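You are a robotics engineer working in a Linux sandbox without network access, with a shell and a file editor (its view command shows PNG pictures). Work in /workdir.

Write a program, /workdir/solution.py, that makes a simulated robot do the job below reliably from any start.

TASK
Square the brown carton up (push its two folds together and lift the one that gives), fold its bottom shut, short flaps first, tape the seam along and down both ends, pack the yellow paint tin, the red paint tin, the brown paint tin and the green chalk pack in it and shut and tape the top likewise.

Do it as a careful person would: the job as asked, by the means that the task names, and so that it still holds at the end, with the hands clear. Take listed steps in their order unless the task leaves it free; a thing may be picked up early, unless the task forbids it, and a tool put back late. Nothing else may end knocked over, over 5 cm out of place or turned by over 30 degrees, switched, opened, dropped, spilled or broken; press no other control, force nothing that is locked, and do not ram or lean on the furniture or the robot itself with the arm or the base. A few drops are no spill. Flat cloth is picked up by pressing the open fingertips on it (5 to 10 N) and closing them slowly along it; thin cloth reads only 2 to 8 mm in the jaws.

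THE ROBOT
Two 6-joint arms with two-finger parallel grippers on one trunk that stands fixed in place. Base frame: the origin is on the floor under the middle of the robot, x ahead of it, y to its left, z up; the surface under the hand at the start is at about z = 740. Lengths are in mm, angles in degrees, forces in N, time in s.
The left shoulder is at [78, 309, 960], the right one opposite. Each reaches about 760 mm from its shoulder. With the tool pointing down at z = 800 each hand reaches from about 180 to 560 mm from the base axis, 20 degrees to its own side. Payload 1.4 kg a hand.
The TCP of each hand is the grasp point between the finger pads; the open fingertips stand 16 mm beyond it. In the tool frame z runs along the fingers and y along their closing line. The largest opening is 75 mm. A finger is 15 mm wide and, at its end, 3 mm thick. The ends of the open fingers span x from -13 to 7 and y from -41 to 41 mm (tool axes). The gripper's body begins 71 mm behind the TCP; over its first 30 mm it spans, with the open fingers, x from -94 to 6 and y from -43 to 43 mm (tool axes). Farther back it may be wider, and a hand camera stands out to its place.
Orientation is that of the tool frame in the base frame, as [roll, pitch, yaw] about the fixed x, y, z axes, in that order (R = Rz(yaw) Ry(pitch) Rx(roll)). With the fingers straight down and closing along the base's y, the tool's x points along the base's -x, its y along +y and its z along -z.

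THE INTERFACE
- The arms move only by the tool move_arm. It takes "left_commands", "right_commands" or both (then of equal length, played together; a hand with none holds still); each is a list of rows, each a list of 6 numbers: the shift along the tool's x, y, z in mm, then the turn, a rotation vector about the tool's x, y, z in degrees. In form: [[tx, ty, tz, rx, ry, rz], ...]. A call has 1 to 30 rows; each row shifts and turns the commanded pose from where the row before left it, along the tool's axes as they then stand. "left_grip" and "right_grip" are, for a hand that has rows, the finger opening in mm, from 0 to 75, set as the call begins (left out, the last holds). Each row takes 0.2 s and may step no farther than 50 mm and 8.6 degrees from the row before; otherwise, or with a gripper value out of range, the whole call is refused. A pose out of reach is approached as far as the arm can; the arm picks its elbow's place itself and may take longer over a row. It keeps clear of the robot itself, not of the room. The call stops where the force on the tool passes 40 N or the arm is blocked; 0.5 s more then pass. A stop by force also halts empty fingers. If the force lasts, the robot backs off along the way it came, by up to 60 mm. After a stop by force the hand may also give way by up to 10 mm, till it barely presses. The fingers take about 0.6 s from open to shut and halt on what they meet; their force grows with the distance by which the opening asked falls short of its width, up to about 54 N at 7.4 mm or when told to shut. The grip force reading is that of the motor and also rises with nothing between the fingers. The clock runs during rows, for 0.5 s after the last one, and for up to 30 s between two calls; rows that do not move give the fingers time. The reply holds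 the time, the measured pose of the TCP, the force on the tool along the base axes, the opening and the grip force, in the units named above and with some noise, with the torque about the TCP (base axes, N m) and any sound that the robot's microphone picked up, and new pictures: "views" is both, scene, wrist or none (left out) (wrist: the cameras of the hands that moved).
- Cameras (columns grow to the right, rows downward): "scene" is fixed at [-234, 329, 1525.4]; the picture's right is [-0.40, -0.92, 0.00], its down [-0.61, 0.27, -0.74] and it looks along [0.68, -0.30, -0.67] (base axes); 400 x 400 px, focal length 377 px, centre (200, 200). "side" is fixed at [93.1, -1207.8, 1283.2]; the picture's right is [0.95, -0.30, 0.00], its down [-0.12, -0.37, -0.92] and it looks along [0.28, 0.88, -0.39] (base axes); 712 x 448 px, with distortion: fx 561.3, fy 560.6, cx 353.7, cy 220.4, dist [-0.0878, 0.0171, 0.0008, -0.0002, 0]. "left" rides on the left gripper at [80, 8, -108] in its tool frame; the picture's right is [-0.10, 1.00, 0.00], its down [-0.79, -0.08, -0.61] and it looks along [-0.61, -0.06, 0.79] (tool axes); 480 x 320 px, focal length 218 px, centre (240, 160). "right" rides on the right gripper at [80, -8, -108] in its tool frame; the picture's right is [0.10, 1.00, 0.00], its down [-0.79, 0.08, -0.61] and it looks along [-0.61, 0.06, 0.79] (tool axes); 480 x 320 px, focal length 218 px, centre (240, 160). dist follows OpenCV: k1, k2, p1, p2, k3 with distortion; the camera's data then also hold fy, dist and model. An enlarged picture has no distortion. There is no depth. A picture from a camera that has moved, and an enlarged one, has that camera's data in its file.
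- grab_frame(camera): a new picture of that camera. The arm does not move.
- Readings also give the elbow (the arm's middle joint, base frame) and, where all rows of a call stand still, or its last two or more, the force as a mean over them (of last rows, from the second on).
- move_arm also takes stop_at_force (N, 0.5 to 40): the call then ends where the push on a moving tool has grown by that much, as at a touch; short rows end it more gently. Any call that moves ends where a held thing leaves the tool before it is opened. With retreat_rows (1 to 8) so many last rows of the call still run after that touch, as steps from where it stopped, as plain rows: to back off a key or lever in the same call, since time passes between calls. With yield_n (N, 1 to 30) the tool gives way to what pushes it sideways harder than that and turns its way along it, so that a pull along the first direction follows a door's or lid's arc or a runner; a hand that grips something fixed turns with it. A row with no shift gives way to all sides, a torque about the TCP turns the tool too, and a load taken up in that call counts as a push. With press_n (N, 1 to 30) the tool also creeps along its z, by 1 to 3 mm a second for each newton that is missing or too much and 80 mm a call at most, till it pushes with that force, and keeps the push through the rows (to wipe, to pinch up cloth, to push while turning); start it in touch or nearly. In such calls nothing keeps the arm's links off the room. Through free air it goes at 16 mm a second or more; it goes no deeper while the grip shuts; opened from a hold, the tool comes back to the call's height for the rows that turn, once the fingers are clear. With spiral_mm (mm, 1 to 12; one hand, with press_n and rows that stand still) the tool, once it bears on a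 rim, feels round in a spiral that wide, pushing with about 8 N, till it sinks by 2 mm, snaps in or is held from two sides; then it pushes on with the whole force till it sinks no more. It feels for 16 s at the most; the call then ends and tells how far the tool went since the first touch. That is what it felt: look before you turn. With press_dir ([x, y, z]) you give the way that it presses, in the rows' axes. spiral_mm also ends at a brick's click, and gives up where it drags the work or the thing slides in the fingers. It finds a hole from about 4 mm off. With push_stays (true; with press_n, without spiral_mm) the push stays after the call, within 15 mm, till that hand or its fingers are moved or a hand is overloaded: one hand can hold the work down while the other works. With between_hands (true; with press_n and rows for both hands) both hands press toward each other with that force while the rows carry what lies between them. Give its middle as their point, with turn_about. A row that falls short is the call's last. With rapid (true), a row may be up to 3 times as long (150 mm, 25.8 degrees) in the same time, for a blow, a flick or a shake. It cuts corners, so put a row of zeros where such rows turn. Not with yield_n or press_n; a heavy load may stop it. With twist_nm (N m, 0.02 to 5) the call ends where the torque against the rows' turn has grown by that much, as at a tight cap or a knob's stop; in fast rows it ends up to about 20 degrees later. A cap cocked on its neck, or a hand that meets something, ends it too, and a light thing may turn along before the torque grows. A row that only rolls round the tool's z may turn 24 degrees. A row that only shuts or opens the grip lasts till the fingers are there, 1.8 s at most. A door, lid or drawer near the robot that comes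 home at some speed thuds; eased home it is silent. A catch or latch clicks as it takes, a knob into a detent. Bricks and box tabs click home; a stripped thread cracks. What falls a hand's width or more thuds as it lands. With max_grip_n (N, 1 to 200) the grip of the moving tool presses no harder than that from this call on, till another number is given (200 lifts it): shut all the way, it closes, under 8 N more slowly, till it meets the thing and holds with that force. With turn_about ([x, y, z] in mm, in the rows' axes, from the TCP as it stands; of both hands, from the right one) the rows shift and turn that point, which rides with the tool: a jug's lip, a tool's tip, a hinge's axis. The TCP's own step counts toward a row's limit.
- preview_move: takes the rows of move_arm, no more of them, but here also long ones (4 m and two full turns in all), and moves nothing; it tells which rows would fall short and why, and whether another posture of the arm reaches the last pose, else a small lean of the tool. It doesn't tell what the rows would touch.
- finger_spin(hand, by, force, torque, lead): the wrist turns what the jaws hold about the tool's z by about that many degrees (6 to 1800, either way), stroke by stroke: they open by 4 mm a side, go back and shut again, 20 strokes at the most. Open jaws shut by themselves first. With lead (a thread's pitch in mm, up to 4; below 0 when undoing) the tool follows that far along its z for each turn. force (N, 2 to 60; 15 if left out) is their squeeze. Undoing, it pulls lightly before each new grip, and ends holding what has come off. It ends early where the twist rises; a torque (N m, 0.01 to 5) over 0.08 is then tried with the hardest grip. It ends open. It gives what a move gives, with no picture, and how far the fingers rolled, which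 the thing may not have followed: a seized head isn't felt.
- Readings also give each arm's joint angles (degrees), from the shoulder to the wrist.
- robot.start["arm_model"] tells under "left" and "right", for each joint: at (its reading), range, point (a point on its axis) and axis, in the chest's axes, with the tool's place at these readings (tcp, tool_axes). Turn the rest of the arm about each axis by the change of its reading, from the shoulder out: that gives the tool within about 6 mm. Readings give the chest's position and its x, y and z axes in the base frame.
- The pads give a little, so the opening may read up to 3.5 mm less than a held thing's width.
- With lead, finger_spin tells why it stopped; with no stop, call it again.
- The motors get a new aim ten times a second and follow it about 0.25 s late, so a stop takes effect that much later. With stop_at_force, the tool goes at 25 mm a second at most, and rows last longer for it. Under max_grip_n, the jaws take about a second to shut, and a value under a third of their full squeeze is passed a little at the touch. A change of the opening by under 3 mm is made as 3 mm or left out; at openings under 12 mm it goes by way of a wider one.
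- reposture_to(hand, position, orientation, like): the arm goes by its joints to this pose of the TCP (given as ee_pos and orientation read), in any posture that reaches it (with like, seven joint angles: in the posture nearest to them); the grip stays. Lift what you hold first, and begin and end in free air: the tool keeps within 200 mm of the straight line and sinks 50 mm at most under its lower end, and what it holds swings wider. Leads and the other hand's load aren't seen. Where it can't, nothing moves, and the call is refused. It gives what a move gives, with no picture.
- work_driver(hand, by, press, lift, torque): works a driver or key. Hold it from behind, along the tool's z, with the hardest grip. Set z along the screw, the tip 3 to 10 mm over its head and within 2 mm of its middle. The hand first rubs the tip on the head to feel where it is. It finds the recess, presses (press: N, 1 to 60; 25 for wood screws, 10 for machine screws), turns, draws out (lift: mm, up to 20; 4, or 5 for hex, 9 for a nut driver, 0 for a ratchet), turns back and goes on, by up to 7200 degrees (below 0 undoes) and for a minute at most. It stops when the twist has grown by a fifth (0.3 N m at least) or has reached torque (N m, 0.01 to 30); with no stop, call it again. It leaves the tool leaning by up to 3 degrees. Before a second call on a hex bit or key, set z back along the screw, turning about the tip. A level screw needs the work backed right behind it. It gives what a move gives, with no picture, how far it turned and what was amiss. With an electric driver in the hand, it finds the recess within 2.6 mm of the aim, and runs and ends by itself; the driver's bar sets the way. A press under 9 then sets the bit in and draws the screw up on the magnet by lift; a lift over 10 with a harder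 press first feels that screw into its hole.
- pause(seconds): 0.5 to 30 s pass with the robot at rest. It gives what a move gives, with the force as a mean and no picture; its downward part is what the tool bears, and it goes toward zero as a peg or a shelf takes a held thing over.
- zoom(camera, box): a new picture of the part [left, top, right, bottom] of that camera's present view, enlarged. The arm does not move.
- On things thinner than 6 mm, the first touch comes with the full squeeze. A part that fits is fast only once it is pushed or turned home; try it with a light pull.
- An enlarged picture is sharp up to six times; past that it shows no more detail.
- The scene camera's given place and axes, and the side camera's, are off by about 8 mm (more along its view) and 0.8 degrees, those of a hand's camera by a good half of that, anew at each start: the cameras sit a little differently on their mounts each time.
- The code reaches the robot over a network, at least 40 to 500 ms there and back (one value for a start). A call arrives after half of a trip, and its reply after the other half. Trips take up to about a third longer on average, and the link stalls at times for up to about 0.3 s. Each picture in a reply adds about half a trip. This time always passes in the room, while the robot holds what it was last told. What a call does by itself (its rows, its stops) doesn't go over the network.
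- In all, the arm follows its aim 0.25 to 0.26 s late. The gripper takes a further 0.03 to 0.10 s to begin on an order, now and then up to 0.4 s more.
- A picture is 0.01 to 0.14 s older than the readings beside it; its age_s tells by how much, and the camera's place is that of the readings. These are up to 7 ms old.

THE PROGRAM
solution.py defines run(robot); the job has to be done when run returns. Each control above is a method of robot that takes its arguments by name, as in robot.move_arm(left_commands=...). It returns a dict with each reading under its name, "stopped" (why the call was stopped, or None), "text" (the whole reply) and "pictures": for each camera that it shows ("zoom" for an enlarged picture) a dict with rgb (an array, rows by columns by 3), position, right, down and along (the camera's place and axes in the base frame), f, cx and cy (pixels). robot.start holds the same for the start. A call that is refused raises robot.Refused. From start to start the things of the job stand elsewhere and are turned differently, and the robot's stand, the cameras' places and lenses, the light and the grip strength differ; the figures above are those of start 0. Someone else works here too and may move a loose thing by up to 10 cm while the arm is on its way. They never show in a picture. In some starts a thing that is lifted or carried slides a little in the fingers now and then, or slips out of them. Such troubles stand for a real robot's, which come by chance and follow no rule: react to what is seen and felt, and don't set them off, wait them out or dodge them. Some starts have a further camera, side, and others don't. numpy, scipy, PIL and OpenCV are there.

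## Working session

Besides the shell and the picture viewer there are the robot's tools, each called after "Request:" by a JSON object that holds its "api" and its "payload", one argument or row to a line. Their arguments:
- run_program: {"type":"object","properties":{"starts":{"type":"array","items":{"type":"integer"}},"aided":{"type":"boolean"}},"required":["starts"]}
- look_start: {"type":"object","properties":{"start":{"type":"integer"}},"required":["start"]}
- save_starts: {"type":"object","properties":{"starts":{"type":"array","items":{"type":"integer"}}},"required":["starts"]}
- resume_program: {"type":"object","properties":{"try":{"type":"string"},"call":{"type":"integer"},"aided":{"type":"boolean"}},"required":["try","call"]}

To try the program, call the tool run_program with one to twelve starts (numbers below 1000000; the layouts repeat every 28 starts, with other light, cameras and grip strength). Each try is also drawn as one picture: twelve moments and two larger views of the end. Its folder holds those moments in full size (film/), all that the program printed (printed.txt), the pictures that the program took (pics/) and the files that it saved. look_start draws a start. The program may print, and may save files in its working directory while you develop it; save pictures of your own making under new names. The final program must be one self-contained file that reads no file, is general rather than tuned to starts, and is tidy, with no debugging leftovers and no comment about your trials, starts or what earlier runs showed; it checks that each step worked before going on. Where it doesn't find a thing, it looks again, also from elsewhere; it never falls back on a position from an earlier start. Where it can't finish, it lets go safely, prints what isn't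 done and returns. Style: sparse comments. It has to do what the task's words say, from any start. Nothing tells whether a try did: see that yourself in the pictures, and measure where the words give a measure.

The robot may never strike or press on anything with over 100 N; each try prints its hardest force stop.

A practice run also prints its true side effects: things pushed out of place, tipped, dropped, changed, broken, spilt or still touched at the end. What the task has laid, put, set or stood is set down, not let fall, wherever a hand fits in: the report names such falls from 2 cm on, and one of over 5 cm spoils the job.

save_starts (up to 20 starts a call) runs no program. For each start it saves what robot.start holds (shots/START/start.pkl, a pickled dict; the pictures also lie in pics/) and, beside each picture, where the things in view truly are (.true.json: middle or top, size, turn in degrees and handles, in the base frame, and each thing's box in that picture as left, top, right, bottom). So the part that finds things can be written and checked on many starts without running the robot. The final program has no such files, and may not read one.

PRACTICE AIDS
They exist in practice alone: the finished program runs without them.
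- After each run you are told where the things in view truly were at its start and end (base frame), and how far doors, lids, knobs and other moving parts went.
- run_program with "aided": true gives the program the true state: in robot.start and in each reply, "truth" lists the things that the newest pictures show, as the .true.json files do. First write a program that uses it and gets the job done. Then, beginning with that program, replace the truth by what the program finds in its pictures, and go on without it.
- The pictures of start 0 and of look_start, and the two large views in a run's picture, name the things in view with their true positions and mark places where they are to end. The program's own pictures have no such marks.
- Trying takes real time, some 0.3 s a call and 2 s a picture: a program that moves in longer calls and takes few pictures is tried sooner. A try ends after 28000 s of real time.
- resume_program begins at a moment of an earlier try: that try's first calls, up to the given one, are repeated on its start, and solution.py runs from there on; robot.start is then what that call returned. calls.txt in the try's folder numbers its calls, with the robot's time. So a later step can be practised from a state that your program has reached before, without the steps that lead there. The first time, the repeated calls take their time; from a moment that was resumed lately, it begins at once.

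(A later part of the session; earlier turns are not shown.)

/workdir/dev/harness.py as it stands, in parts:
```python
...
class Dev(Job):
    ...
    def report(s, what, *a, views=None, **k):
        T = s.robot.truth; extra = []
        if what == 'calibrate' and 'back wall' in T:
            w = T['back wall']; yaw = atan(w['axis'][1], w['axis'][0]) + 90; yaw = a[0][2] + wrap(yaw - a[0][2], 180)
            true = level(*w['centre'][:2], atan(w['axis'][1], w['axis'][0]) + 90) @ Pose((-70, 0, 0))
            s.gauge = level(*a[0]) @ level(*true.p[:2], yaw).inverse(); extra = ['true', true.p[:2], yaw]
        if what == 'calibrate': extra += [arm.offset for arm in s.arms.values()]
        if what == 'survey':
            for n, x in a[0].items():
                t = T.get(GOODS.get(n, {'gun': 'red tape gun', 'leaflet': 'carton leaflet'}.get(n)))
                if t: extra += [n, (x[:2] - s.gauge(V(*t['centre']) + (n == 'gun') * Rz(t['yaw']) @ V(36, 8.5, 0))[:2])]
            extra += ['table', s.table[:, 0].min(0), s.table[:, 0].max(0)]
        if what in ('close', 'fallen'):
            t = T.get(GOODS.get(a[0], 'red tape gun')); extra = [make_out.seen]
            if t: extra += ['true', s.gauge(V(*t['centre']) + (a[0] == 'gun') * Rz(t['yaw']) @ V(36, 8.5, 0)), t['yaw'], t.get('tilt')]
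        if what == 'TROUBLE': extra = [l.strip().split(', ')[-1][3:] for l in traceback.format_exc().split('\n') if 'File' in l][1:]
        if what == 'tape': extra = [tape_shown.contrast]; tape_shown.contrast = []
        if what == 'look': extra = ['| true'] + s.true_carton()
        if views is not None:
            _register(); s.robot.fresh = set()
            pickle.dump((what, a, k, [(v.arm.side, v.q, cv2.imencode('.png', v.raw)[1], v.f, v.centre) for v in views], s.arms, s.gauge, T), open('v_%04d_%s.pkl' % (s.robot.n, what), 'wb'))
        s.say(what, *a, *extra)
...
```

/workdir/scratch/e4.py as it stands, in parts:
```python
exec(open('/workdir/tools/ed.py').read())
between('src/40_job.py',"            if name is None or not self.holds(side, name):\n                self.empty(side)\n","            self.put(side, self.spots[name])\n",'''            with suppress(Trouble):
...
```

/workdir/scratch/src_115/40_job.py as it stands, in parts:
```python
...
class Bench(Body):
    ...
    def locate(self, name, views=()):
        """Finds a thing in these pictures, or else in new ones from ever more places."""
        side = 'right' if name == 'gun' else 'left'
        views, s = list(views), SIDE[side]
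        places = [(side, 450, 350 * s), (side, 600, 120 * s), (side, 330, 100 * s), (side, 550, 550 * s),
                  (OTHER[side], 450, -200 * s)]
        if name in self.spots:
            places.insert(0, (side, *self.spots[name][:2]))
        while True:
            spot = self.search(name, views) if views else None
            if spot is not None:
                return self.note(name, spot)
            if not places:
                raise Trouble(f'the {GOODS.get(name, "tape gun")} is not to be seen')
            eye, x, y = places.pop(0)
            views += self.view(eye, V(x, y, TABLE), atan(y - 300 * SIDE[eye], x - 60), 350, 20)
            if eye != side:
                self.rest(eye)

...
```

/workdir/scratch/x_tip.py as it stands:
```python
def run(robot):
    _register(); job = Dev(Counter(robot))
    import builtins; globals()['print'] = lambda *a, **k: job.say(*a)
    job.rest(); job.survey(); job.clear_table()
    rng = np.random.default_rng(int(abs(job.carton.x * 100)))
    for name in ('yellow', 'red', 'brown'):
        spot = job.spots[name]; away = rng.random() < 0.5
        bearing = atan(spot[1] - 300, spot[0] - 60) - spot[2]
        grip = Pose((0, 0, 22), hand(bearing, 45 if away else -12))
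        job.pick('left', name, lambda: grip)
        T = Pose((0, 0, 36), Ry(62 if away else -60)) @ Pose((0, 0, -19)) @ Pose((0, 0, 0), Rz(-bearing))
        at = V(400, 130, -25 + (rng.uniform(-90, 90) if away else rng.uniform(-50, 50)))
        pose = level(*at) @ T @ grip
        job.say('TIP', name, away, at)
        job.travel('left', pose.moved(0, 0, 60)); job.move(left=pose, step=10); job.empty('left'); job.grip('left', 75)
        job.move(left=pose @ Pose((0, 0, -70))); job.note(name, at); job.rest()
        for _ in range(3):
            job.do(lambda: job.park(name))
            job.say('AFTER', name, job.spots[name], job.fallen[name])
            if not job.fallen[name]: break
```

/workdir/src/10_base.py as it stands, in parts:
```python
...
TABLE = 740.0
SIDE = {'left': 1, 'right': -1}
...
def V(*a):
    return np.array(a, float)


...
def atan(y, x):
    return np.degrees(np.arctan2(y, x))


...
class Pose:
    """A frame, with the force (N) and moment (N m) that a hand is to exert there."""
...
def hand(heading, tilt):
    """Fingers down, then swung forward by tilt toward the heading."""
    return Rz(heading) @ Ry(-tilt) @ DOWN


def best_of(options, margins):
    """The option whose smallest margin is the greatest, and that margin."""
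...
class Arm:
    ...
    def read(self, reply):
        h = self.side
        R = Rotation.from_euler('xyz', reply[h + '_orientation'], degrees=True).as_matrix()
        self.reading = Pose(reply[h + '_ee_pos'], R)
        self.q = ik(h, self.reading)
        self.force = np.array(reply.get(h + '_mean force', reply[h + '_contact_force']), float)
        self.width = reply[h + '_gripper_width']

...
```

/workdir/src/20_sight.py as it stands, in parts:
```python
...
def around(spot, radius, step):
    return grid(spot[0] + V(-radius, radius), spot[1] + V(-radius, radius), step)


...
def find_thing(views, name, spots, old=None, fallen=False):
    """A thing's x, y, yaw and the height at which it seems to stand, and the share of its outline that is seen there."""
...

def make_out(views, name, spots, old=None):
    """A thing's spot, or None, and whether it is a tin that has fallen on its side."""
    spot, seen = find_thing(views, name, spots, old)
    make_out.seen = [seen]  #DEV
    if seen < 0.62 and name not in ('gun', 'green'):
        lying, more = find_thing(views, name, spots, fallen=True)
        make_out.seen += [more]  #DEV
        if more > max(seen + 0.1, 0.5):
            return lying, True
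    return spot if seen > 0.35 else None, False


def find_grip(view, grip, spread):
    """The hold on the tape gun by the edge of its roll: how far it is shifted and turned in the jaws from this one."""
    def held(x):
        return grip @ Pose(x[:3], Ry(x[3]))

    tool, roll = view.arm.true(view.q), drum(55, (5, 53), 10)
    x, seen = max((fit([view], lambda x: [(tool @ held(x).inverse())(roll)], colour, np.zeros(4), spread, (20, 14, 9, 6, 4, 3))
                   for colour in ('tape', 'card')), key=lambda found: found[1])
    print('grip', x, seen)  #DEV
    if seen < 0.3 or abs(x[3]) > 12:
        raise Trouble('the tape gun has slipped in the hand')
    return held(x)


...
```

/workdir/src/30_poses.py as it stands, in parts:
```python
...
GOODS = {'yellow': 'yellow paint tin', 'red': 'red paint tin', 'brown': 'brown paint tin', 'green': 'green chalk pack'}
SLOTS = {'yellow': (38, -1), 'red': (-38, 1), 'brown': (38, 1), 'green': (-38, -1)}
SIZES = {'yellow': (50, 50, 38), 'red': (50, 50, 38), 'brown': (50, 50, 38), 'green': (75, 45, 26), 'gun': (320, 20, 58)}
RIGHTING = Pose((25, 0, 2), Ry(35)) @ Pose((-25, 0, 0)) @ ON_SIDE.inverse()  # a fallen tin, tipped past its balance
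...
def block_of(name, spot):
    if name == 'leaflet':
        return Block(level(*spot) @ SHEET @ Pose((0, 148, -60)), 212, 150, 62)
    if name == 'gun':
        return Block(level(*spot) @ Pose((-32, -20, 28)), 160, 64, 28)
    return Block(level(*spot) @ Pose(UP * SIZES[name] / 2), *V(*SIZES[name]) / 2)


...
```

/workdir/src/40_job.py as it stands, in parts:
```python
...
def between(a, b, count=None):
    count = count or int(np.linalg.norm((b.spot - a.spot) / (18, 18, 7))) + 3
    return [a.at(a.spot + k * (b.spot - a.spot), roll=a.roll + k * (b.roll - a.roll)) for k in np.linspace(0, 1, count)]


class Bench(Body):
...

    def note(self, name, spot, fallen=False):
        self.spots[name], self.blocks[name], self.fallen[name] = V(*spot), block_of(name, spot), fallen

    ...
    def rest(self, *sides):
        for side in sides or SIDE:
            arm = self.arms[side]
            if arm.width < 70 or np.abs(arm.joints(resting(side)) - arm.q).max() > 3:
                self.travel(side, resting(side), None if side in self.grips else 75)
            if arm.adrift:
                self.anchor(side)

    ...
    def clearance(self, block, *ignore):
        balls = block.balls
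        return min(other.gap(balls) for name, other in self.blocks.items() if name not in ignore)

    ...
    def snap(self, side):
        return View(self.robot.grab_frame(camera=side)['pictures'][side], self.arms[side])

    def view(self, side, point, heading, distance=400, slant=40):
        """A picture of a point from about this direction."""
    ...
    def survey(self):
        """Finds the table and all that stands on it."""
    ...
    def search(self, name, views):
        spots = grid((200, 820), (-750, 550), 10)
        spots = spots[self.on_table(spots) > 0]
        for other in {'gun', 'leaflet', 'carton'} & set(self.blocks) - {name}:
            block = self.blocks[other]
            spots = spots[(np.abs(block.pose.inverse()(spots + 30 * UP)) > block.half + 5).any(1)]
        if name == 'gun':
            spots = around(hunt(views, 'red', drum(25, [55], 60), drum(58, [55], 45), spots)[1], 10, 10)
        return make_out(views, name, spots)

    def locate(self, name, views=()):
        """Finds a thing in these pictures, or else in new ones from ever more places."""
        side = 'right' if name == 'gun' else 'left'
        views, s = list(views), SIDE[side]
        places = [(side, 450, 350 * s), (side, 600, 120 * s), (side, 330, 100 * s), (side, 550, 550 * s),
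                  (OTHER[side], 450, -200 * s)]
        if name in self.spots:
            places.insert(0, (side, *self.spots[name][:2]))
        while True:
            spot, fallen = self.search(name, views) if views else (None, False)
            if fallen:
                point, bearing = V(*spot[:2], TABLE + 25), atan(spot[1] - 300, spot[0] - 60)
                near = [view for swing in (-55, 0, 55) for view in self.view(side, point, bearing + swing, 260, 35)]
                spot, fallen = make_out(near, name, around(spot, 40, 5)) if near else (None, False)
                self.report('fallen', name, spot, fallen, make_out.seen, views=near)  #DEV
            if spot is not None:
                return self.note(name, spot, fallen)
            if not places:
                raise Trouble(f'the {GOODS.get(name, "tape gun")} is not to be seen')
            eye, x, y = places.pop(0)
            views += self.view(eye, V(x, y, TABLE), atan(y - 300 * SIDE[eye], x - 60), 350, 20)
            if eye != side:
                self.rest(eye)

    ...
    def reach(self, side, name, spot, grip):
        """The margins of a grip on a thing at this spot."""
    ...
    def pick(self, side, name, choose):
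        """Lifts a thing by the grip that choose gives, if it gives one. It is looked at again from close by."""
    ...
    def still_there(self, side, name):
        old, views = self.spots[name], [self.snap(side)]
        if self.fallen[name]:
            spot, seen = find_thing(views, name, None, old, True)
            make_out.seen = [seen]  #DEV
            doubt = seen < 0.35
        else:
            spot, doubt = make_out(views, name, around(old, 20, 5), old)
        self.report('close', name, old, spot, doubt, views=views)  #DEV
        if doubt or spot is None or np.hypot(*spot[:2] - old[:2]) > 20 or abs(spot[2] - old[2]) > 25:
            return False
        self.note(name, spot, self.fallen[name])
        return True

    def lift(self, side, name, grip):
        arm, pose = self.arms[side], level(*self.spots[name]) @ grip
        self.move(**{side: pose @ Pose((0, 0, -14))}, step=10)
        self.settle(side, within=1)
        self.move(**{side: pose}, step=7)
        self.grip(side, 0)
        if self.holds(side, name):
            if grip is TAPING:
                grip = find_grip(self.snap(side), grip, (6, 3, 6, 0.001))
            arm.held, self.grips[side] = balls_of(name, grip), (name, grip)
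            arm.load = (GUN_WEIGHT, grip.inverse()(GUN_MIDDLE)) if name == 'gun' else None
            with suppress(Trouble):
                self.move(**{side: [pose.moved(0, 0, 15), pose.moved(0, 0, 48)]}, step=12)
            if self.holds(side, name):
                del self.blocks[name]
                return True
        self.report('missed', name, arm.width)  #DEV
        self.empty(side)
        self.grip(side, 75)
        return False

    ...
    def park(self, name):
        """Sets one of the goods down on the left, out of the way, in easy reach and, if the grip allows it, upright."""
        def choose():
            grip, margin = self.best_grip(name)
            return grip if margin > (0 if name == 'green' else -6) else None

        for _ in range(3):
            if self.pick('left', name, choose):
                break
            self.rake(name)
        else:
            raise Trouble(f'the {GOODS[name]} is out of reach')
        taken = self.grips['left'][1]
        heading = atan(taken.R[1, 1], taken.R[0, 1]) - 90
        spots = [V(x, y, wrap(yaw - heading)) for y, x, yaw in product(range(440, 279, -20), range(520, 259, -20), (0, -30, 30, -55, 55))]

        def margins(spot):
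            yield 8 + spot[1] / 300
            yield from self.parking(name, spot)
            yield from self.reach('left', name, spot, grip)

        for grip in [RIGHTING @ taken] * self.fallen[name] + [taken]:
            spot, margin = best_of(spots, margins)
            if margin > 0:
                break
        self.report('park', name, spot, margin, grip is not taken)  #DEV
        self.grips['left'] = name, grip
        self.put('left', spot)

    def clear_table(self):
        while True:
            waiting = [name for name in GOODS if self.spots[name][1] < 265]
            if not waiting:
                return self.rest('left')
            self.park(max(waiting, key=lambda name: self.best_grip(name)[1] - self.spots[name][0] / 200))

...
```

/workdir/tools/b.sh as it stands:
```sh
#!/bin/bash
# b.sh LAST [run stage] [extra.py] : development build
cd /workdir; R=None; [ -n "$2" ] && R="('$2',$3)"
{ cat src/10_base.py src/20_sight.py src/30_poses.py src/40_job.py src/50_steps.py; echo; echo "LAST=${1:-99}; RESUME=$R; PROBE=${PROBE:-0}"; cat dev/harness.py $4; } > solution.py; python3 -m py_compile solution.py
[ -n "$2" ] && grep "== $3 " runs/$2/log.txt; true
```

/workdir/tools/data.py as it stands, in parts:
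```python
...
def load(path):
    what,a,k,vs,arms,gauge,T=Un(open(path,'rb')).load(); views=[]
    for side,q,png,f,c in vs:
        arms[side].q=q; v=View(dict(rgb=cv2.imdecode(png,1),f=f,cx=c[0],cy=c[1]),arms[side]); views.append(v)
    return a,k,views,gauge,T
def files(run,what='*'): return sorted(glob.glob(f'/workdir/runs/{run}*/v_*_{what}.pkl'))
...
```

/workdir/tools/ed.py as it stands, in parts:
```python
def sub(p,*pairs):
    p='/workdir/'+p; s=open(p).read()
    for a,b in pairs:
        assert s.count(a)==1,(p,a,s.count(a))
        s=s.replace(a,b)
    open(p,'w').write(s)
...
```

Request:
{"api": "run_program", "payload": {
  "starts": [56,62],
  "aided": true
}}

```text
start 56: the program crashed; ended at 1 s after 1 calls; force stops 0; side effects: none; picture: runs/117_start56/film.png
truly, at the start (base frame, mm): brown carton middle [391.0, -208.0, 742.0], turned -110.0 degrees; yellow paint tin middle [368.0, 18.0, 759.0], turned 62.0 degrees; brown carton inside top [350.0, -192.0, 813.0], turned -110.0 degrees; red paint tin middle [369.0, 192.0, 759.0], turned 145.0 degrees; brown paint tin middle [469.0, 87.0, 759.0], turned 75.0 degrees; green chalk pack middle [279.0, 107.0, 753.0], turned -117.0 degrees; brown carton left wall middle [402.0, -180.0, 748.0], turned to 2.0 degrees (shut 90.0, open 0.0); brown carton left bottom flap middle [325.0, -151.0, 748.0], turned to 0.0 degrees (shut 90.0, open 0.0); brown carton front bottom flap middle [311.0, -178.0, 742.0], turned to 0.0 degrees (shut 90.0, open 0.0); brown carton left top flap middle [479.0, -209.0, 748.0], turned to 0.0 degrees (shut 90.0, open 0.0); brown carton front top flap middle [472.0, -238.0, 742.0], turned to 0.0 degrees (shut 90.0, open 0.0); brown carton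 back wall middle [343.0, -339.0, 751.0], turned to 178.0 degrees (shut 90.0, open 0.0); brown carton back bottom flap middle [262.0, -309.0, 751.0], turned to 0.0 degrees (shut 90.0, open 0.0); brown carton right wall middle [332.0, -367.0, 744.0], turned to 2.0 degrees (shut 90.0, open 0.0); brown carton back top flap middle [423.0, -369.0, 751.0], turned to 0.0 degrees (shut 90.0, open 0.0); brown carton right bottom flap middle [255.0, -338.0, 744.0], turned to -0.0 degrees (shut 90.0, open 0.0)
truly, at the end (base frame, mm): brown carton middle [391.0, -208.0, 742.0], turned -110.0 degrees; yellow paint tin middle [368.0, 18.0, 759.0], turned 62.0 degrees; brown carton inside top [350.0, -192.0, 813.0], turned -110.0 degrees; red paint tin middle [369.0, 192.0, 759.0], turned 145.0 degrees; brown paint tin middle [469.0, 87.0, 759.0], turned 75.0 degrees; green chalk pack middle [279.0, 107.0, 753.0], turned -117.0 degrees; brown carton left wall middle [402.0, -180.0, 748.0], turned to 2.0 degrees (shut 90.0, open 0.0); brown carton left bottom flap middle [325.0, -151.0, 748.0], turned to 0.0 degrees (shut 90.0, open 0.0); brown carton front bottom flap middle [311.0, -178.0, 742.0], turned to 0.0 degrees (shut 90.0, open 0.0); brown carton left top flap middle [479.0, -209.0, 748.0], turned to 0.0 degrees (shut 90.0, open 0.0); brown carton front top flap middle [472.0, -238.0, 742.0], turned to 0.0 degrees (shut 90.0, open 0.0); brown carton back wall middle [343.0, -339.0, 751.0], turned to 178.0 degrees (shut 90.0, open 0.0); brown carton back bottom flap middle [262.0, -309.0, 751.0], turned to 0.0 degrees (shut 90.0, open 0.0); brown carton right wall middle [332.0, -367.0, 744.0], turned to 2.0 degrees (shut 90.0, open 0.0); brown carton back top flap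 middle [423.0, -369.0, 751.0], turned to 0.0 degrees (shut 90.0, open 0.0); brown carton right bottom flap middle [255.0, -338.0, 744.0], turned to -0.0 degrees (shut 90.0, open 0.0)
truly, parts that move: brown carton left wall turns from 90 (shut) to 0 (open) degrees: 2 at the start, 2 to 2 on the way, 2 at the end; brown carton left bottom flap turns from 90 (shut) to 0 (open) degrees: 0 at the start, 0 to 0 on the way, 0 at the end; brown carton front bottom flap turns from 90 (shut) to 0 (open) degrees: 0 at the start, 0 to 0 on the way, 0 at the end; brown carton left top flap turns from 90 (shut) to 0 (open) degrees: 0 at the start, 0 to 0 on the way, 0 at the end; brown carton front top flap turns from 90 (shut) to 0 (open) degrees: 0 at the start, 0 to 0 on the way, 0 at the end; brown carton back wall turns from 90 (shut) to 0 (open) degrees: 178 at the start, 178 to 178 on the way, 178 at the end; brown carton back bottom flap turns from 90 (shut) to 0 (open) degrees: 0 at the start, 0 to 0 on the way, 0 at the end; brown carton right wall turns from 90 (shut) to 0 (open) degrees: 2 at the start, 2 to 2 on the way, 2 at the end
                                            ~~~~~~~^^^^
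  File "solution.py", line 2015, in say
    with open('log.txt', 'a') as f: print(s.robot.n, *map(fmt, a), file=f)
                                    ~~~~~^^^^^^^^^^^^^^^^^^^^^^^^^^^^^^^^^
  File "solution.py", line 2081, in <lambda>
    import builtins; globals()['print'] = lambda *a, **k: job.say(*a)
                                                          ~~~~~~~^^^^
  File "solution.py", line 2015, in say
    with open('log.txt', 'a') as f: print(s.robot.n, *map(fmt, a), file=f)
                                    ~~~~~^^^^^^^^^^^^^^^^^^^^^^^^^^^^^^^^^
  File "solution.py", line 2081, in <lambda>
    import builtins; globals()['print'] = lambda *a, **k: job.say(*a)
                                                          ~~~~~~~^^^^
  File "solution.py", line 2015, in say
    with open('log.txt', 'a') as f: print(s.robot.n, *map(fmt, a), file=f)
                                    ~~~~~^^^^^^^^^^^^^^^^^^^^^^^^^^^^^^^^^
  File "solution.py", line 2081, in <lambda>
    import builtins; globals()['print'] = lambda *a, **k: job.say(*a)
                                                          ~~~~~~~^^^^
  File "solution.py", line 2015, in say
    with open('log.txt', 'a') as f: print(s.robot.n, *map(fmt, a), file=f)
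                                    ~~~~~^^^^^^^^^^^^^^^^^^^^^^^^^^^^^^^^^
  File "solution.py", line 2081, in <lambda>
    import builtins; globals()['print'] = lambda *a, **k: job.say(*a)
                                                          ~~~~~~~^^^^
  File "solution.py", line 2015, in say
    with open('log.txt', 'a') as f: print(s.robot.n, *map(fmt, a), file=f)
                                    ~~~~~^^^^^^^^^^^^^^^^^^^^^^^^^^^^^^^^^
  File "solution.py", line 2081, in <lambda>
    import builtins; globals()['print'] = lambda *a, **k: job.say(*a)
                                                          ~~~~~~~^^^^
  File "solution.py", line 2015, in say
    with open('log.txt', 'a') as f: print(s.robot.n, *map(fmt, a), file=f)
                                    ~~~~~^^^^^^^^^^^^^^^^^^^^^^^^^^^^^^^^^
  File "solution.py", line 2081, in <lambda>
    import builtins; globals()['print'] = lambda *a, **k: job.say(*a)
                                                          ~~~~~~~^^^^
  File "solution.py", line 2015, in say
    with open('log.txt', 'a') as f: print(s.robot.n, *map(fmt, a), file=f)
         ~~~~^^^^^^^^^^^^^^^^
RecursionError: maximum recursion depth exceeded

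start 62: the program crashed; ended at 2 s after 1 calls; force stops 0; side effects: none; picture: runs/117_start62/film.png
truly, at the start (base frame, mm): brown carton middle [420.0, -60.0, 742.0], turned -90.0 degrees; yellow paint tin middle [457.0, 199.0, 759.0], turned 2.0 degrees; brown carton inside top [375.0, -60.0, 813.0], turned -90.0 degrees; red paint tin middle [604.0, 130.0, 759.0], turned -175.0 degrees; brown paint tin middle [474.0, 302.0, 759.0], turned -159.0 degrees; green chalk pack middle [342.0, 296.0, 753.0], turned -70.0 degrees; brown carton left bottom flap middle [338.0, -30.0, 748.0], turned to 0.0 degrees (shut 90.0, open 0.0); brown carton front bottom flap middle [334.0, -60.0, 742.0], turned to 0.0 degrees (shut 90.0, open 0.0); brown carton back bottom flap middle [334.0, -200.0, 751.0], turned to 0.0 degrees (shut 90.0, open 0.0); brown carton left wall middle [420.0, -30.0, 748.0], turned to 2.0 degrees (shut 90.0, open 0.0); brown carton back wall middle [420.0, -200.0, 751.0], turned to 178.0 degrees (shut 90.0, open 0.0); brown carton left top flap middle [502.0, -30.0, 748.0], turned to 0.0 degrees (shut 90.0, open 0.0); brown carton front top flap middle [506.0, -60.0, 742.0], turned to 0.0 degrees (shut 90.0, open 0.0); brown carton back top flap middle [506.0, -200.0, 751.0], turned to 0.0 degrees (shut 90.0, open 0.0)
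truly, at the end (base frame, mm): brown carton middle [420.0, -60.0, 742.0], turned -90.0 degrees; yellow paint tin middle [457.0, 199.0, 759.0], turned 2.0 degrees; brown carton inside top [375.0, -60.0, 813.0], turned -90.0 degrees; red paint tin middle [604.0, 130.0, 759.0], turned -175.0 degrees; brown paint tin middle [474.0, 302.0, 759.0], turned -159.0 degrees; green chalk pack middle [342.0, 296.0, 753.0], turned -70.0 degrees; brown carton left bottom flap middle [338.0, -30.0, 748.0], turned to 0.0 degrees (shut 90.0, open 0.0); brown carton front bottom flap middle [334.0, -60.0, 742.0], turned to 0.0 degrees (shut 90.0, open 0.0); brown carton back bottom flap middle [334.0, -200.0, 751.0], turned to 0.0 degrees (shut 90.0, open 0.0); brown carton left wall middle [420.0, -30.0, 748.0], turned to 2.0 degrees (shut 90.0, open 0.0); brown carton back wall middle [420.0, -200.0, 751.0], turned to 178.0 degrees (shut 90.0, open 0.0); brown carton left top flap middle [502.0, -30.0, 748.0], turned to 0.0 degrees (shut 90.0, open 0.0); brown carton front top flap middle [506.0, -60.0, 742.0], turned to 0.0 degrees (shut 90.0, open 0.0); brown carton back top flap middle [506.0, -200.0, 751.0], turned to 0.0 degrees (shut 90.0, open 0.0)
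truly, parts that move: brown carton left bottom flap turns from 90 (shut) to 0 (open) degrees: 0 at the start, 0 to 0 on the way, 0 at the end; brown carton front bottom flap turns from 90 (shut) to 0 (open) degrees: 0 at the start, 0 to 0 on the way, 0 at the end; brown carton back bottom flap turns from 90 (shut) to 0 (open) degrees: 0 at the start, 0 to 0 on the way, 0 at the end; brown carton left wall turns from 90 (shut) to 0 (open) degrees: 2 at the start, 2 to 2 on the way, 2 at the end; brown carton back wall turns from 90 (shut) to 0 (open) degrees: 178 at the start, 178 to 178 on the way, 178 at the end; brown carton left top flap turns from 90 (shut) to 0 (open) degrees: 0 at the start, 0 to 0 on the way, 0 at the end; brown carton front top flap turns from 90 (shut) to 0 (open) degrees: 0 at the start, 0 to 0 on the way, 0 at the end; brown carton back top flap turns from 90 (shut) to 0 (open) degrees: 0 at the start, 0 to 0 on the way, 0 at the end
                                            ~~~~~~~^^^^
  File "solution.py", line 2015, in say
    with open('log.txt', 'a') as f: print(s.robot.n, *map(fmt, a), file=f)
                                    ~~~~~^^^^^^^^^^^^^^^^^^^^^^^^^^^^^^^^^
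  File "solution.py", line 2081, in <lambda>
    import builtins; globals()['print'] = lambda *a, **k: job.say(*a)
                                                          ~~~~~~~^^^^
  File "solution.py", line 2015, in say
    with open('log.txt', 'a') as f: print(s.robot.n, *map(fmt, a), file=f)
                                    ~~~~~^^^^^^^^^^^^^^^^^^^^^^^^^^^^^^^^^
  File "solution.py", line 2081, in <lambda>
    import builtins; globals()['print'] = lambda *a, **k: job.say(*a)
                                                          ~~~~~~~^^^^
  File "solution.py", line 2015, in say
    with open('log.txt', 'a') as f: print(s.robot.n, *map(fmt, a), file=f)
                                    ~~~~~^^^^^^^^^^^^^^^^^^^^^^^^^^^^^^^^^
  File "solution.py", line 2081, in <lambda>
    import builtins; globals()['print'] = lambda *a, **k: job.say(*a)
                                                          ~~~~~~~^^^^
  File "solution.py", line 2015, in say
    with open('log.txt', 'a') as f: print(s.robot.n, *map(fmt, a), file=f)
                                    ~~~~~^^^^^^^^^^^^^^^^^^^^^^^^^^^^^^^^^
  File "solution.py", line 2081, in <lambda>
    import builtins; globals()['print'] = lambda *a, **k: job.say(*a)
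                                                          ~~~~~~~^^^^
  File "solution.py", line 2015, in say
    with open('log.txt', 'a') as f: print(s.robot.n, *map(fmt, a), file=f)
                                    ~~~~~^^^^^^^^^^^^^^^^^^^^^^^^^^^^^^^^^
  File "solution.py", line 2081, in <lambda>
    import builtins; globals()['print'] = lambda *a, **k: job.say(*a)
                                                          ~~~~~~~^^^^
  File "solution.py", line 2015, in say
    with open('log.txt', 'a') as f: print(s.robot.n, *map(fmt, a), file=f)
                                    ~~~~~^^^^^^^^^^^^^^^^^^^^^^^^^^^^^^^^^
  File "solution.py", line 2081, in <lambda>
    import builtins; globals()['print'] = lambda *a, **k: job.say(*a)
                                                          ~~~~~~~^^^^
  File "solution.py", line 2015, in say
    with open('log.txt', 'a') as f: print(s.robot.n, *map(fmt, a), file=f)
         ~~~~^^^^^^^^^^^^^^^^
RecursionError: maximum recursion depth exceeded
```

```bash
cd /workdir; sed -i "s/globals()\['print'\] = lambda \*a, \*\*k: job.say(\*a)/globals()['print'] = lambda *a, **k: builtins.print(*a, **k) if k else job.say(*a)/" scratch/x_tip.py; tools/b.sh 99 "" "" scratch/x_tip.py
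```

```text
(no output)
```

Request:
{"api": "run_program", "payload": {
  "starts": [56,62],
  "aided": true
}}

```text
start 56: the program crashed; ended at 457 s after 293 calls; force stops 0; side effects: none; picture: runs/118_start56/film.png
truly, at the start (base frame, mm): brown carton middle [391.0, -208.0, 742.0], turned -110.0 degrees; yellow paint tin middle [368.0, 18.0, 759.0], turned 62.0 degrees; brown carton inside top [350.0, -192.0, 813.0], turned -110.0 degrees; red paint tin middle [369.0, 192.0, 759.0], turned 145.0 degrees; brown paint tin middle [469.0, 87.0, 759.0], turned 75.0 degrees; green chalk pack middle [279.0, 107.0, 753.0], turned -117.0 degrees; brown carton left wall middle [402.0, -180.0, 748.0], turned to 2.0 degrees (shut 90.0, open 0.0); brown carton left bottom flap middle [325.0, -151.0, 748.0], turned to 0.0 degrees (shut 90.0, open 0.0); brown carton front bottom flap middle [311.0, -178.0, 742.0], turned to 0.0 degrees (shut 90.0, open 0.0); brown carton left top flap middle [479.0, -209.0, 748.0], turned to 0.0 degrees (shut 90.0, open 0.0); brown carton front top flap middle [472.0, -238.0, 742.0], turned to 0.0 degrees (shut 90.0, open 0.0); brown carton back wall middle [343.0, -339.0, 751.0], turned to 178.0 degrees (shut 90.0, open 0.0); brown carton back bottom flap middle [262.0, -309.0, 751.0], turned to 0.0 degrees (shut 90.0, open 0.0); brown carton right wall middle [332.0, -367.0, 744.0], turned to 2.0 degrees (shut 90.0, open 0.0); brown carton back top flap middle [423.0, -369.0, 751.0], turned to 0.0 degrees (shut 90.0, open 0.0); brown carton right bottom flap middle [255.0, -338.0, 744.0], turned to -0.0 degrees (shut 90.0, open 0.0)
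truly, at the end (base frame, mm): brown carton middle [391.0, -208.0, 742.0], turned -110.0 degrees; yellow paint tin middle [328.0, 328.0, 765.0], turned 32.0 degrees; brown carton inside top [350.0, -192.0, 813.0], turned -110.0 degrees; red paint tin middle [444.0, 330.0, 765.0], turned 140.0 degrees; brown paint tin middle [492.0, 271.0, 759.0], turned 102.0 degrees; green chalk pack middle [529.0, 331.0, 753.0], turned -56.0 degrees; brown carton right wall middle [332.0, -367.0, 744.0], turned to 2.0 degrees (shut 90.0, open 0.0); brown carton back wall middle [343.0, -339.0, 751.0], turned to 178.0 degrees (shut 90.0, open 0.0); brown carton right bottom flap middle [255.0, -338.0, 744.0], turned to -0.0 degrees (shut 90.0, open 0.0); brown carton back bottom flap middle [262.0, -309.0, 751.0], turned to 0.0 degrees (shut 90.0, open 0.0); brown carton right top flap middle [409.0, -396.0, 744.0], turned to -0.0 degrees (shut 90.0, open 0.0); brown carton back top flap middle [423.0, -369.0, 751.0], turned to 0.0 degrees (shut 90.0, open 0.0); brown carton front bottom flap middle [311.0, -178.0, 742.0], turned to 0.0 degrees (shut 90.0, open 0.0); red tape gun middle [455.0, -594.0, 769.0], turned -11.0 degrees; brown carton left wall middle [402.0, -180.0, 748.0], turned to 2.0 degrees (shut 90.0, open 0.0); brown carton front top flap middle [472.0, -238.0, 742.0], turned to 0.0 degrees (shut 90.0, open 0.0)
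truly, parts that move: brown carton left wall turns from 90 (shut) to 0 (open) degrees: 2 at the start, 2 to 2 on the way, 2 at the end; brown carton left bottom flap turns from 90 (shut) to 0 (open) degrees: 0 at the start, 0 to 0 on the way, 0 at the end; brown carton front bottom flap turns from 90 (shut) to 0 (open) degrees: 0 at the start, 0 to 0 on the way, 0 at the end; brown carton left top flap turns from 90 (shut) to 0 (open) degrees: 0 at the start, 0 to 0 on the way, 0 at the end; brown carton front top flap turns from 90 (shut) to 0 (open) degrees: 0 at the start, 0 to 0 on the way, 0 at the end; brown carton back wall turns from 90 (shut) to 0 (open) degrees: 178 at the start, 178 to 178 on the way, 178 at the end; brown carton back bottom flap turns from 90 (shut) to 0 (open) degrees: 0 at the start, 0 to 0 on the way, 0 at the end; brown carton right wall turns from 90 (shut) to 0 (open) degrees: 2 at the start, 2 to 2 on the way, 2 at the end
Traceback (most recent call last):
  File "solution.py", line 2088, in run
    job.pick('left', name, lambda: grip)
    ~~~~~~~~^^^^^^^^^^^^^^^^^^^^^^^^^^^^
  File "solution.py", line 1230, in pick
    self.travel(side, above, 75, ignore=[name], rest=2)
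    ~~~~~~~~~~~^^^^^^^^^^^^^^^^^^^^^^^^^^^^^^^^^^^^^^^^
  File "solution.py", line 420, in travel
    raise Trouble("something is in the arm's way")
<run_path>.Trouble: something is in the arm's way

start 62: the program crashed; ended at 188 s after 88 calls; force stops 0; side effects: none; picture: runs/118_start62/film.png
truly, at the start (base frame, mm): brown carton middle [420.0, -60.0, 742.0], turned -90.0 degrees; yellow paint tin middle [457.0, 199.0, 759.0], turned 2.0 degrees; brown carton inside top [375.0, -60.0, 813.0], turned -90.0 degrees; red paint tin middle [604.0, 130.0, 759.0], turned -175.0 degrees; brown paint tin middle [474.0, 302.0, 759.0], turned -159.0 degrees; green chalk pack middle [342.0, 296.0, 753.0], turned -70.0 degrees; brown carton left bottom flap middle [338.0, -30.0, 748.0], turned to 0.0 degrees (shut 90.0, open 0.0); brown carton front bottom flap middle [334.0, -60.0, 742.0], turned to 0.0 degrees (shut 90.0, open 0.0); brown carton back bottom flap middle [334.0, -200.0, 751.0], turned to 0.0 degrees (shut 90.0, open 0.0); brown carton left wall middle [420.0, -30.0, 748.0], turned to 2.0 degrees (shut 90.0, open 0.0); brown carton back wall middle [420.0, -200.0, 751.0], turned to 178.0 degrees (shut 90.0, open 0.0); brown carton left top flap middle [502.0, -30.0, 748.0], turned to 0.0 degrees (shut 90.0, open 0.0); brown carton front top flap middle [506.0, -60.0, 742.0], turned to 0.0 degrees (shut 90.0, open 0.0); brown carton back top flap middle [506.0, -200.0, 751.0], turned to 0.0 degrees (shut 90.0, open 0.0)
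truly, at the end (base frame, mm): brown carton middle [420.0, -60.0, 742.0], turned -90.0 degrees; yellow paint tin middle [466.0, 441.0, 759.0], turned 16.0 degrees; brown carton inside top [375.0, -60.0, 813.0], turned -90.0 degrees; red paint tin middle [364.0, 441.0, 759.0], turned 173.0 degrees; brown paint tin middle [474.0, 302.0, 759.0], turned -159.0 degrees; green chalk pack middle [342.0, 296.0, 753.0], turned -70.0 degrees; red tape gun middle [454.0, -456.0, 769.0], turned 10.0 degrees; brown carton back bottom flap middle [334.0, -200.0, 751.0], turned to 0.0 degrees (shut 90.0, open 0.0); brown carton back wall middle [420.0, -200.0, 751.0], turned to 178.0 degrees (shut 90.0, open 0.0); brown carton back top flap middle [506.0, -200.0, 751.0], turned to 0.0 degrees (shut 90.0, open 0.0)
truly, parts that move: brown carton left bottom flap turns from 90 (shut) to 0 (open) degrees: 0 at the start, 0 to 0 on the way, 0 at the end; brown carton front bottom flap turns from 90 (shut) to 0 (open) degrees: 0 at the start, 0 to 0 on the way, 0 at the end; brown carton back bottom flap turns from 90 (shut) to 0 (open) degrees: 0 at the start, 0 to 0 on the way, 0 at the end; brown carton left wall turns from 90 (shut) to 0 (open) degrees: 2 at the start, 2 to 2 on the way, 2 at the end; brown carton back wall turns from 90 (shut) to 0 (open) degrees: 178 at the start, 178 to 178 on the way, 178 at the end; brown carton left top flap turns from 90 (shut) to 0 (open) degrees: 0 at the start, 0 to 0 on the way, 0 at the end; brown carton front top flap turns from 90 (shut) to 0 (open) degrees: 0 at the start, 0 to 0 on the way, 0 at the end; brown carton back top flap turns from 90 (shut) to 0 (open) degrees: 0 at the start, 0 to 0 on the way, 0 at the end
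Traceback (most recent call last):
  File "solution.py", line 2088, in run
    job.pick('left', name, lambda: grip)
    ~~~~~~~~^^^^^^^^^^^^^^^^^^^^^^^^^^^^
  File "solution.py", line 1230, in pick
    self.travel(side, above, 75, ignore=[name], rest=2)
    ~~~~~~~~~~~^^^^^^^^^^^^^^^^^^^^^^^^^^^^^^^^^^^^^^^^
  File "solution.py", line 402, in travel
    raise Trouble('out of reach')
<run_path>.Trouble: out of reach
```

```bash
cd /workdir; grep -E -A200 "TIP" runs/118_start56/log.txt | cut -c1-170; tail -4 runs/118_start56/trace.txt | cut -c1-150; tail -5 runs/118_start62/log.txt | cut -c1-150
```

```text
141 TIP yellow False [400.  130.  -17.7]
149 close yellow [400.  130.  -17.7] [378.3 126.6 -17.7 741.5] False (0.72) true [377.7 125.7 765. ] 68.00 88
154 close yellow [373.2 128.1   0.  740.1] [376.5 126.5   0.  744.3] False (0.64) true [377.7 125.7 765. ] 68.00 88
156 close yellow [376.5 126.5   0.  744.3] [377.5 127.2 166.6 741.7] True (0.59 0.93) true [377.7 125.7 765. ] 68.00 88
161 close yellow [376.2 126.7   0.  739.8] [378.  128.4   0.  743.6] False (0.70) true [377.7 125.7 765. ] 68.00 88
163 close yellow [378.  128.4   0.  743.6] [378.5 128.8 162.4 741.5] True (0.61 0.91) true [377.7 125.7 765. ] 68.00 88
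168 close yellow [376.4 126.8   0.  739.8] [377.7 128.2   0.  743.9] False (0.70) true [377.7 125.7 765. ] 68.00 88
170 close yellow [377.7 128.2   0.  743.9] [378.6 128.6 163.4 741.6] True (0.60 0.96) true [377.7 125.7 765. ] 68.00 88
175 close yellow [376.6 126.7   0.  739.9] [377.9 128.3   0.  743.5] False (0.70) true [377.7 125.7 765. ] 68.00 88
177 close yellow [377.9 128.3   0.  743.5] [378.4 128.6 165.7 741.4] True (0.57 0.96) true [377.7 125.7 765. ] 68.00 88
182 close yellow [376.5 126.9   0.  739.9] [377.8 128.3   0.  743.6] False (0.70) true [377.7 125.7 765. ] 68.00 88
184 close yellow [377.8 128.3   0.  743.6] [378.5 128.6 163.8 741.3] True (0.56 0.93) true [377.7 125.7 765. ] 68.00 88
187 TROUBLE Trouble('the yellow paint tin can not be picked up') <lambda> park pick
197 look [368 -268 -108.9 r-90 s2 U-0,-0,-0,-0 L0,0,0,0] 0.98 | true [ 368.6 -268.1  746.5] y-108.9 t0 s2
199 close yellow [376.6 127.    0.  739.9] [377.1 126.5   0.  742.7] False (0.70) true [377.7 125.7 765. ] 68.00 88
201 close yellow [377.1 126.5   0.  742.7] [377.4 127.1 166.3 741.7] True (0.54 0.89) true [377.7 125.7 765. ] 68.00 88
206 close yellow [376.3 126.8   0.  739.9] [377.9 128.2   0.  743.6] False (0.70) true [377.7 125.7 765. ] 68.00 88
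208 close yellow [377.9 128.2   0.  743.6] [378.2 128.7 165.6 741.7] True (0.58 0.98) true [377.7 125.7 765. ] 68.00 88
213 close yellow [376.6 127.    0.  739.8] [377.8 128.2   0.  743.5] False (0.75) true [377.7 125.7 765. ] 68.00 88
215 close yellow [377.8 128.2   0.  743.5] [378.4 128.5 165.1 741.5] True (0.56 0.96) true [377.7 125.7 765. ] 68.00 88
220 close yellow [377.1 126.7   0.  740. ] [378.1 128.4   0.  743.6] False (0.73) true [377.7 125.7 765. ] 68.00 88
222 close yellow [378.1 128.4   0.  743.6] [378.  128.6 165.9 742.1] True (0.58 0.98) true [377.7 125.7 765. ] 68.00 88
227 close yellow [376.7 126.6   0.  740. ] [378.  128.2   0.  743.5] False (0.70) true [377.7 125.7 765. ] 68.00 88
229 close yellow [378.  128.2   0.  743.5] [373.1 129.6  -9.1 740.7] True (0.58 0.83) true [377.7 125.7 765. ] 68.00 88
234 close yellow [376.6 127.    0.  739.9] [378.2 128.3   0.  743.6] False (0.73) true [377.7 125.7 765. ] 68.00 88
236 close yellow [378.2 128.3   0.  743.6] [377.  128.6   0.  743.7] False (0.64) true [377.7 125.7 765. ] 68.00 88
242 park yellow [320.  340.  -26.4] 9.13 False
242 low 0
254 close yellow [320.  340.  -26.4] [321.5 335.1 -26.4 741.4] False (0.62) true [317.6 332.5 765. ] 32.00 88
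254 AFTER yellow [321.5 335.1 -26.4 741.4] False
256 close red [421.6 341.   18.7 740.1] [420.4 338.6  18.7 739.7] False (1.00) true [421.5 338.6 759. ] 164.00 0
258 close red [420.4 338.6  18.7 739.7] [420.1 338.7  18.7 739.8] False (0.89) true [421.5 338.6 759. ] 164.00 0
264 TIP red False [400.  130.  -45.5]
271 close red [400.  130.  -45.5] [386.7 141.  -45.5 739.8] False (0.69) true [385.4 141.8 765. ] 50.00 88
273 close red [386.7 141.  -45.5 739.8] [384.1 145.  -45.5 743.9] False (0.64) true [385.4 141.8 765. ] 50.00 88
282 park red [420.  340.  -48.9] 7.49 False
282 low 0
291 close red [420.  340.  -48.9] [421.9 347.9 -48.9 740.7] False (0.67) true [433.5 336.8 765. ] 140.00 88
291 AFTER red [421.9 347.9 -48.9 740.7] False
292 TRAVEL AGAIN left False [ 0.4 -0.3  0.9 -6.   0.2  0. ]
289 l tip [423.5 340.1 762.2] err [1.8 1.1 3.7] rot [-0.5 -0.4  0.2] F [0. 0. 0.] [-0.9 -0.6  3. ] w 74.8
290 l tip [408.2 348.5 834.5] err [ 1.3  1.  -1. ] rot [-0.2  0.1  0.2] F [0. 0. 0.] [ 0.3 -0.8 -2.6] w 74.8
292 l tip [505.5 276.2 794.3] err [ 21.9  -3.7 -10.6] rot [-0.1 -5.3 -0.5] F [0. 0. 0.] [-16.4   1.9  -2.3] w 74.8
293 l tip [405.  349.2 835. ] err [-1.9  1.6 -0.5] rot [0.5 0.8 0.3] F [0. 0. 0.] [ 7.4  1.2 -0.3] w 74.8
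65 close red [599.1 131.9   0.  736.9] [597.6 131.9   0.  737. ] False (0.98) true [599.4 131.1 759. ] -175.00 0
67 close red [597.6 131.9   0.  737. ] [597.8 131.8   0.  736.1] False (0.98) true [599.4 131.1 759. ] -175.00 0
76 park red [360.  440.  -12.7] 9.47 False
76 low 25
87 close red [360.  440.  -12.7] [359.9 444.6 -12.7 740.3] False (0.98) true [359.3 442.  759. ] 173.00 0
```

```bash
cd /workdir; cat > scratch/e5.py <<'E'
exec(open('/workdir/tools/ed.py').read())
between('src/20_sight.py','def make_out(','def find_grip(','')
sub('src/30_poses.py',("SLOTS = {","TINS = ('yellow', 'red', 'brown')\nSLOTS = {"))
sub('src/40_job.py',
("    def note(self, name, spot, fallen=False):\n","    def note(self, name, spot, fallen=None):\n"),
("        return make_out(views, name, spots)\n",'''        for fallen in (False, True)[:1 + (name in TINS)]:
            spot, seen = find_thing(views, name, spots, fallen=fallen)
            if seen > 0.35:
                return spot
        return None

    def examine(self, name, spot):
        """Looks at a tin from three sides to tell whether it stands or has fallen over."""
        point, bearing = V(*spot[:2], TABLE + 25), atan(spot[1] - 300, spot[0] - 60)
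        views = [view for swing in (-55, 0, 55) for view in self.view('left', point, bearing + swing, 260, 35)]
        if views:
            (standing, seen), (lying, more) = (find_thing(views, name, around(spot, 30, 5), fallen=f) for f in (False, True))
            self.report('fallen', name, standing, seen, lying, more, views=views)  #DEV
            if max(seen, more) > 0.35:
                return (lying, True) if more > seen + 0.1 else (standing, False)
        return spot, None
'''),
("        views, s = list(views), SIDE[side]\n","        views, s, astray = list(views), SIDE[side], name in self.spots\n"),
("        if name in self.spots:\n            places.insert","        if astray:\n            places.insert"))
between('src/40_job.py',"            spot, fallen = self.search(name, views)","            if not places:",'''            spot = self.search(name, views) if views else None
            if spot is not None:
                return self.note(name, *self.examine(name, spot)) if astray and name in TINS else self.note(name, spot)
''')
between('src/40_job.py',"        old, views = self.spots[name], [self.snap(side)]","    def lift(",'''        old, fallen, views = self.spots[name], self.fallen[name], [self.snap(side)]
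        spot, seen = find_thing(views, name, around(old, 20, 5), old, fallen)
        self.report('close', name, old, spot, seen, views=views)  #DEV
        if seen < 0.35 or np.hypot(*spot[:2] - old[:2]) > 20 or abs(spot[2] - old[2]) > 25:
            return False
        if name in TINS and fallen is None and seen < 0.8:
            self.report('doubt', find_thing(views, name, around(old, 20, 5), fallen=True)[1])  #DEV
            if find_thing(views, name, around(old, 20, 5), fallen=True)[1] > seen + 0.1:
                return False
        self.note(name, spot, fallen)
        return True

''')
sub('src/40_job.py',("for grip in [RIGHTING @ taken] * self.fallen[name] + [taken]:","for grip in (RIGHTING @ taken, taken) if self.fallen[name] else (taken,):"))
sub('dev/harness.py',("extra = [make_out.seen]","extra = []"))
sub('scratch/x_tip.py',("job.rest(); job.survey(); job.clear_table()","job.rest(); job.survey()"),
("        spot = job.spots[name]; away = rng.random() < 0.5\n","        job.park(name); spot = job.spots[name]; away = name != 'red'\n"),
("        job.pick('left', name, lambda: grip)\n","        if min(job.reach('left', name, spot, grip)) < 0: away = not away; grip = Pose((0, 0, 22), hand(bearing, 45 if away else -12))\n        if min(job.reach('left', name, spot, grip)) < 0: continue\n        job.pick('left', name, lambda: grip)\n"),
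("at = V(400, 130, -25 + (rng.uniform(-90, 90) if away else rng.uniform(-50, 50)))\n","at = best_of([V(rng.uniform(300, 450), rng.uniform(50, 330), rng.uniform(-120, 60)) for _ in range(300)], lambda at: [4, job.clearance(block_of(name, at), name) / 2 - 15, *job.reach('left', name, at, T @ grip)])[0]\n"))
E
python3 scratch/e5.py; tools/b.sh 99 "" "" scratch/x_tip.py; python3 - <<'E'
exec(open('/workdir/tools/data.py').read())
for f in files('118_start56','close')[12:]:
    a,k,views,gauge,T=load(f)
    if int(f[-14:-10])%3==0: print(f[-14:-10],a[0],['%.2f'%find_thing(views,a[0],around(a[1],20,5),o,fl)[1] for o,fl in ((a[1],0),(None,1))])
E
```

```text
0135 yellow ['1.00', '0.50']
0156 yellow ['0.59', '0.93']
0168 yellow ['0.70', '1.00']
0177 yellow ['0.57', '0.96']
0201 yellow ['0.54', '0.89']
0213 yellow ['0.75', '1.00']
0222 yellow ['0.58', '0.98']
0234 yellow ['0.73', '1.00']
0258 red ['0.89', '0.41']
0273 red ['0.64', '0.98']
0291 red ['0.67', '0.93']
```

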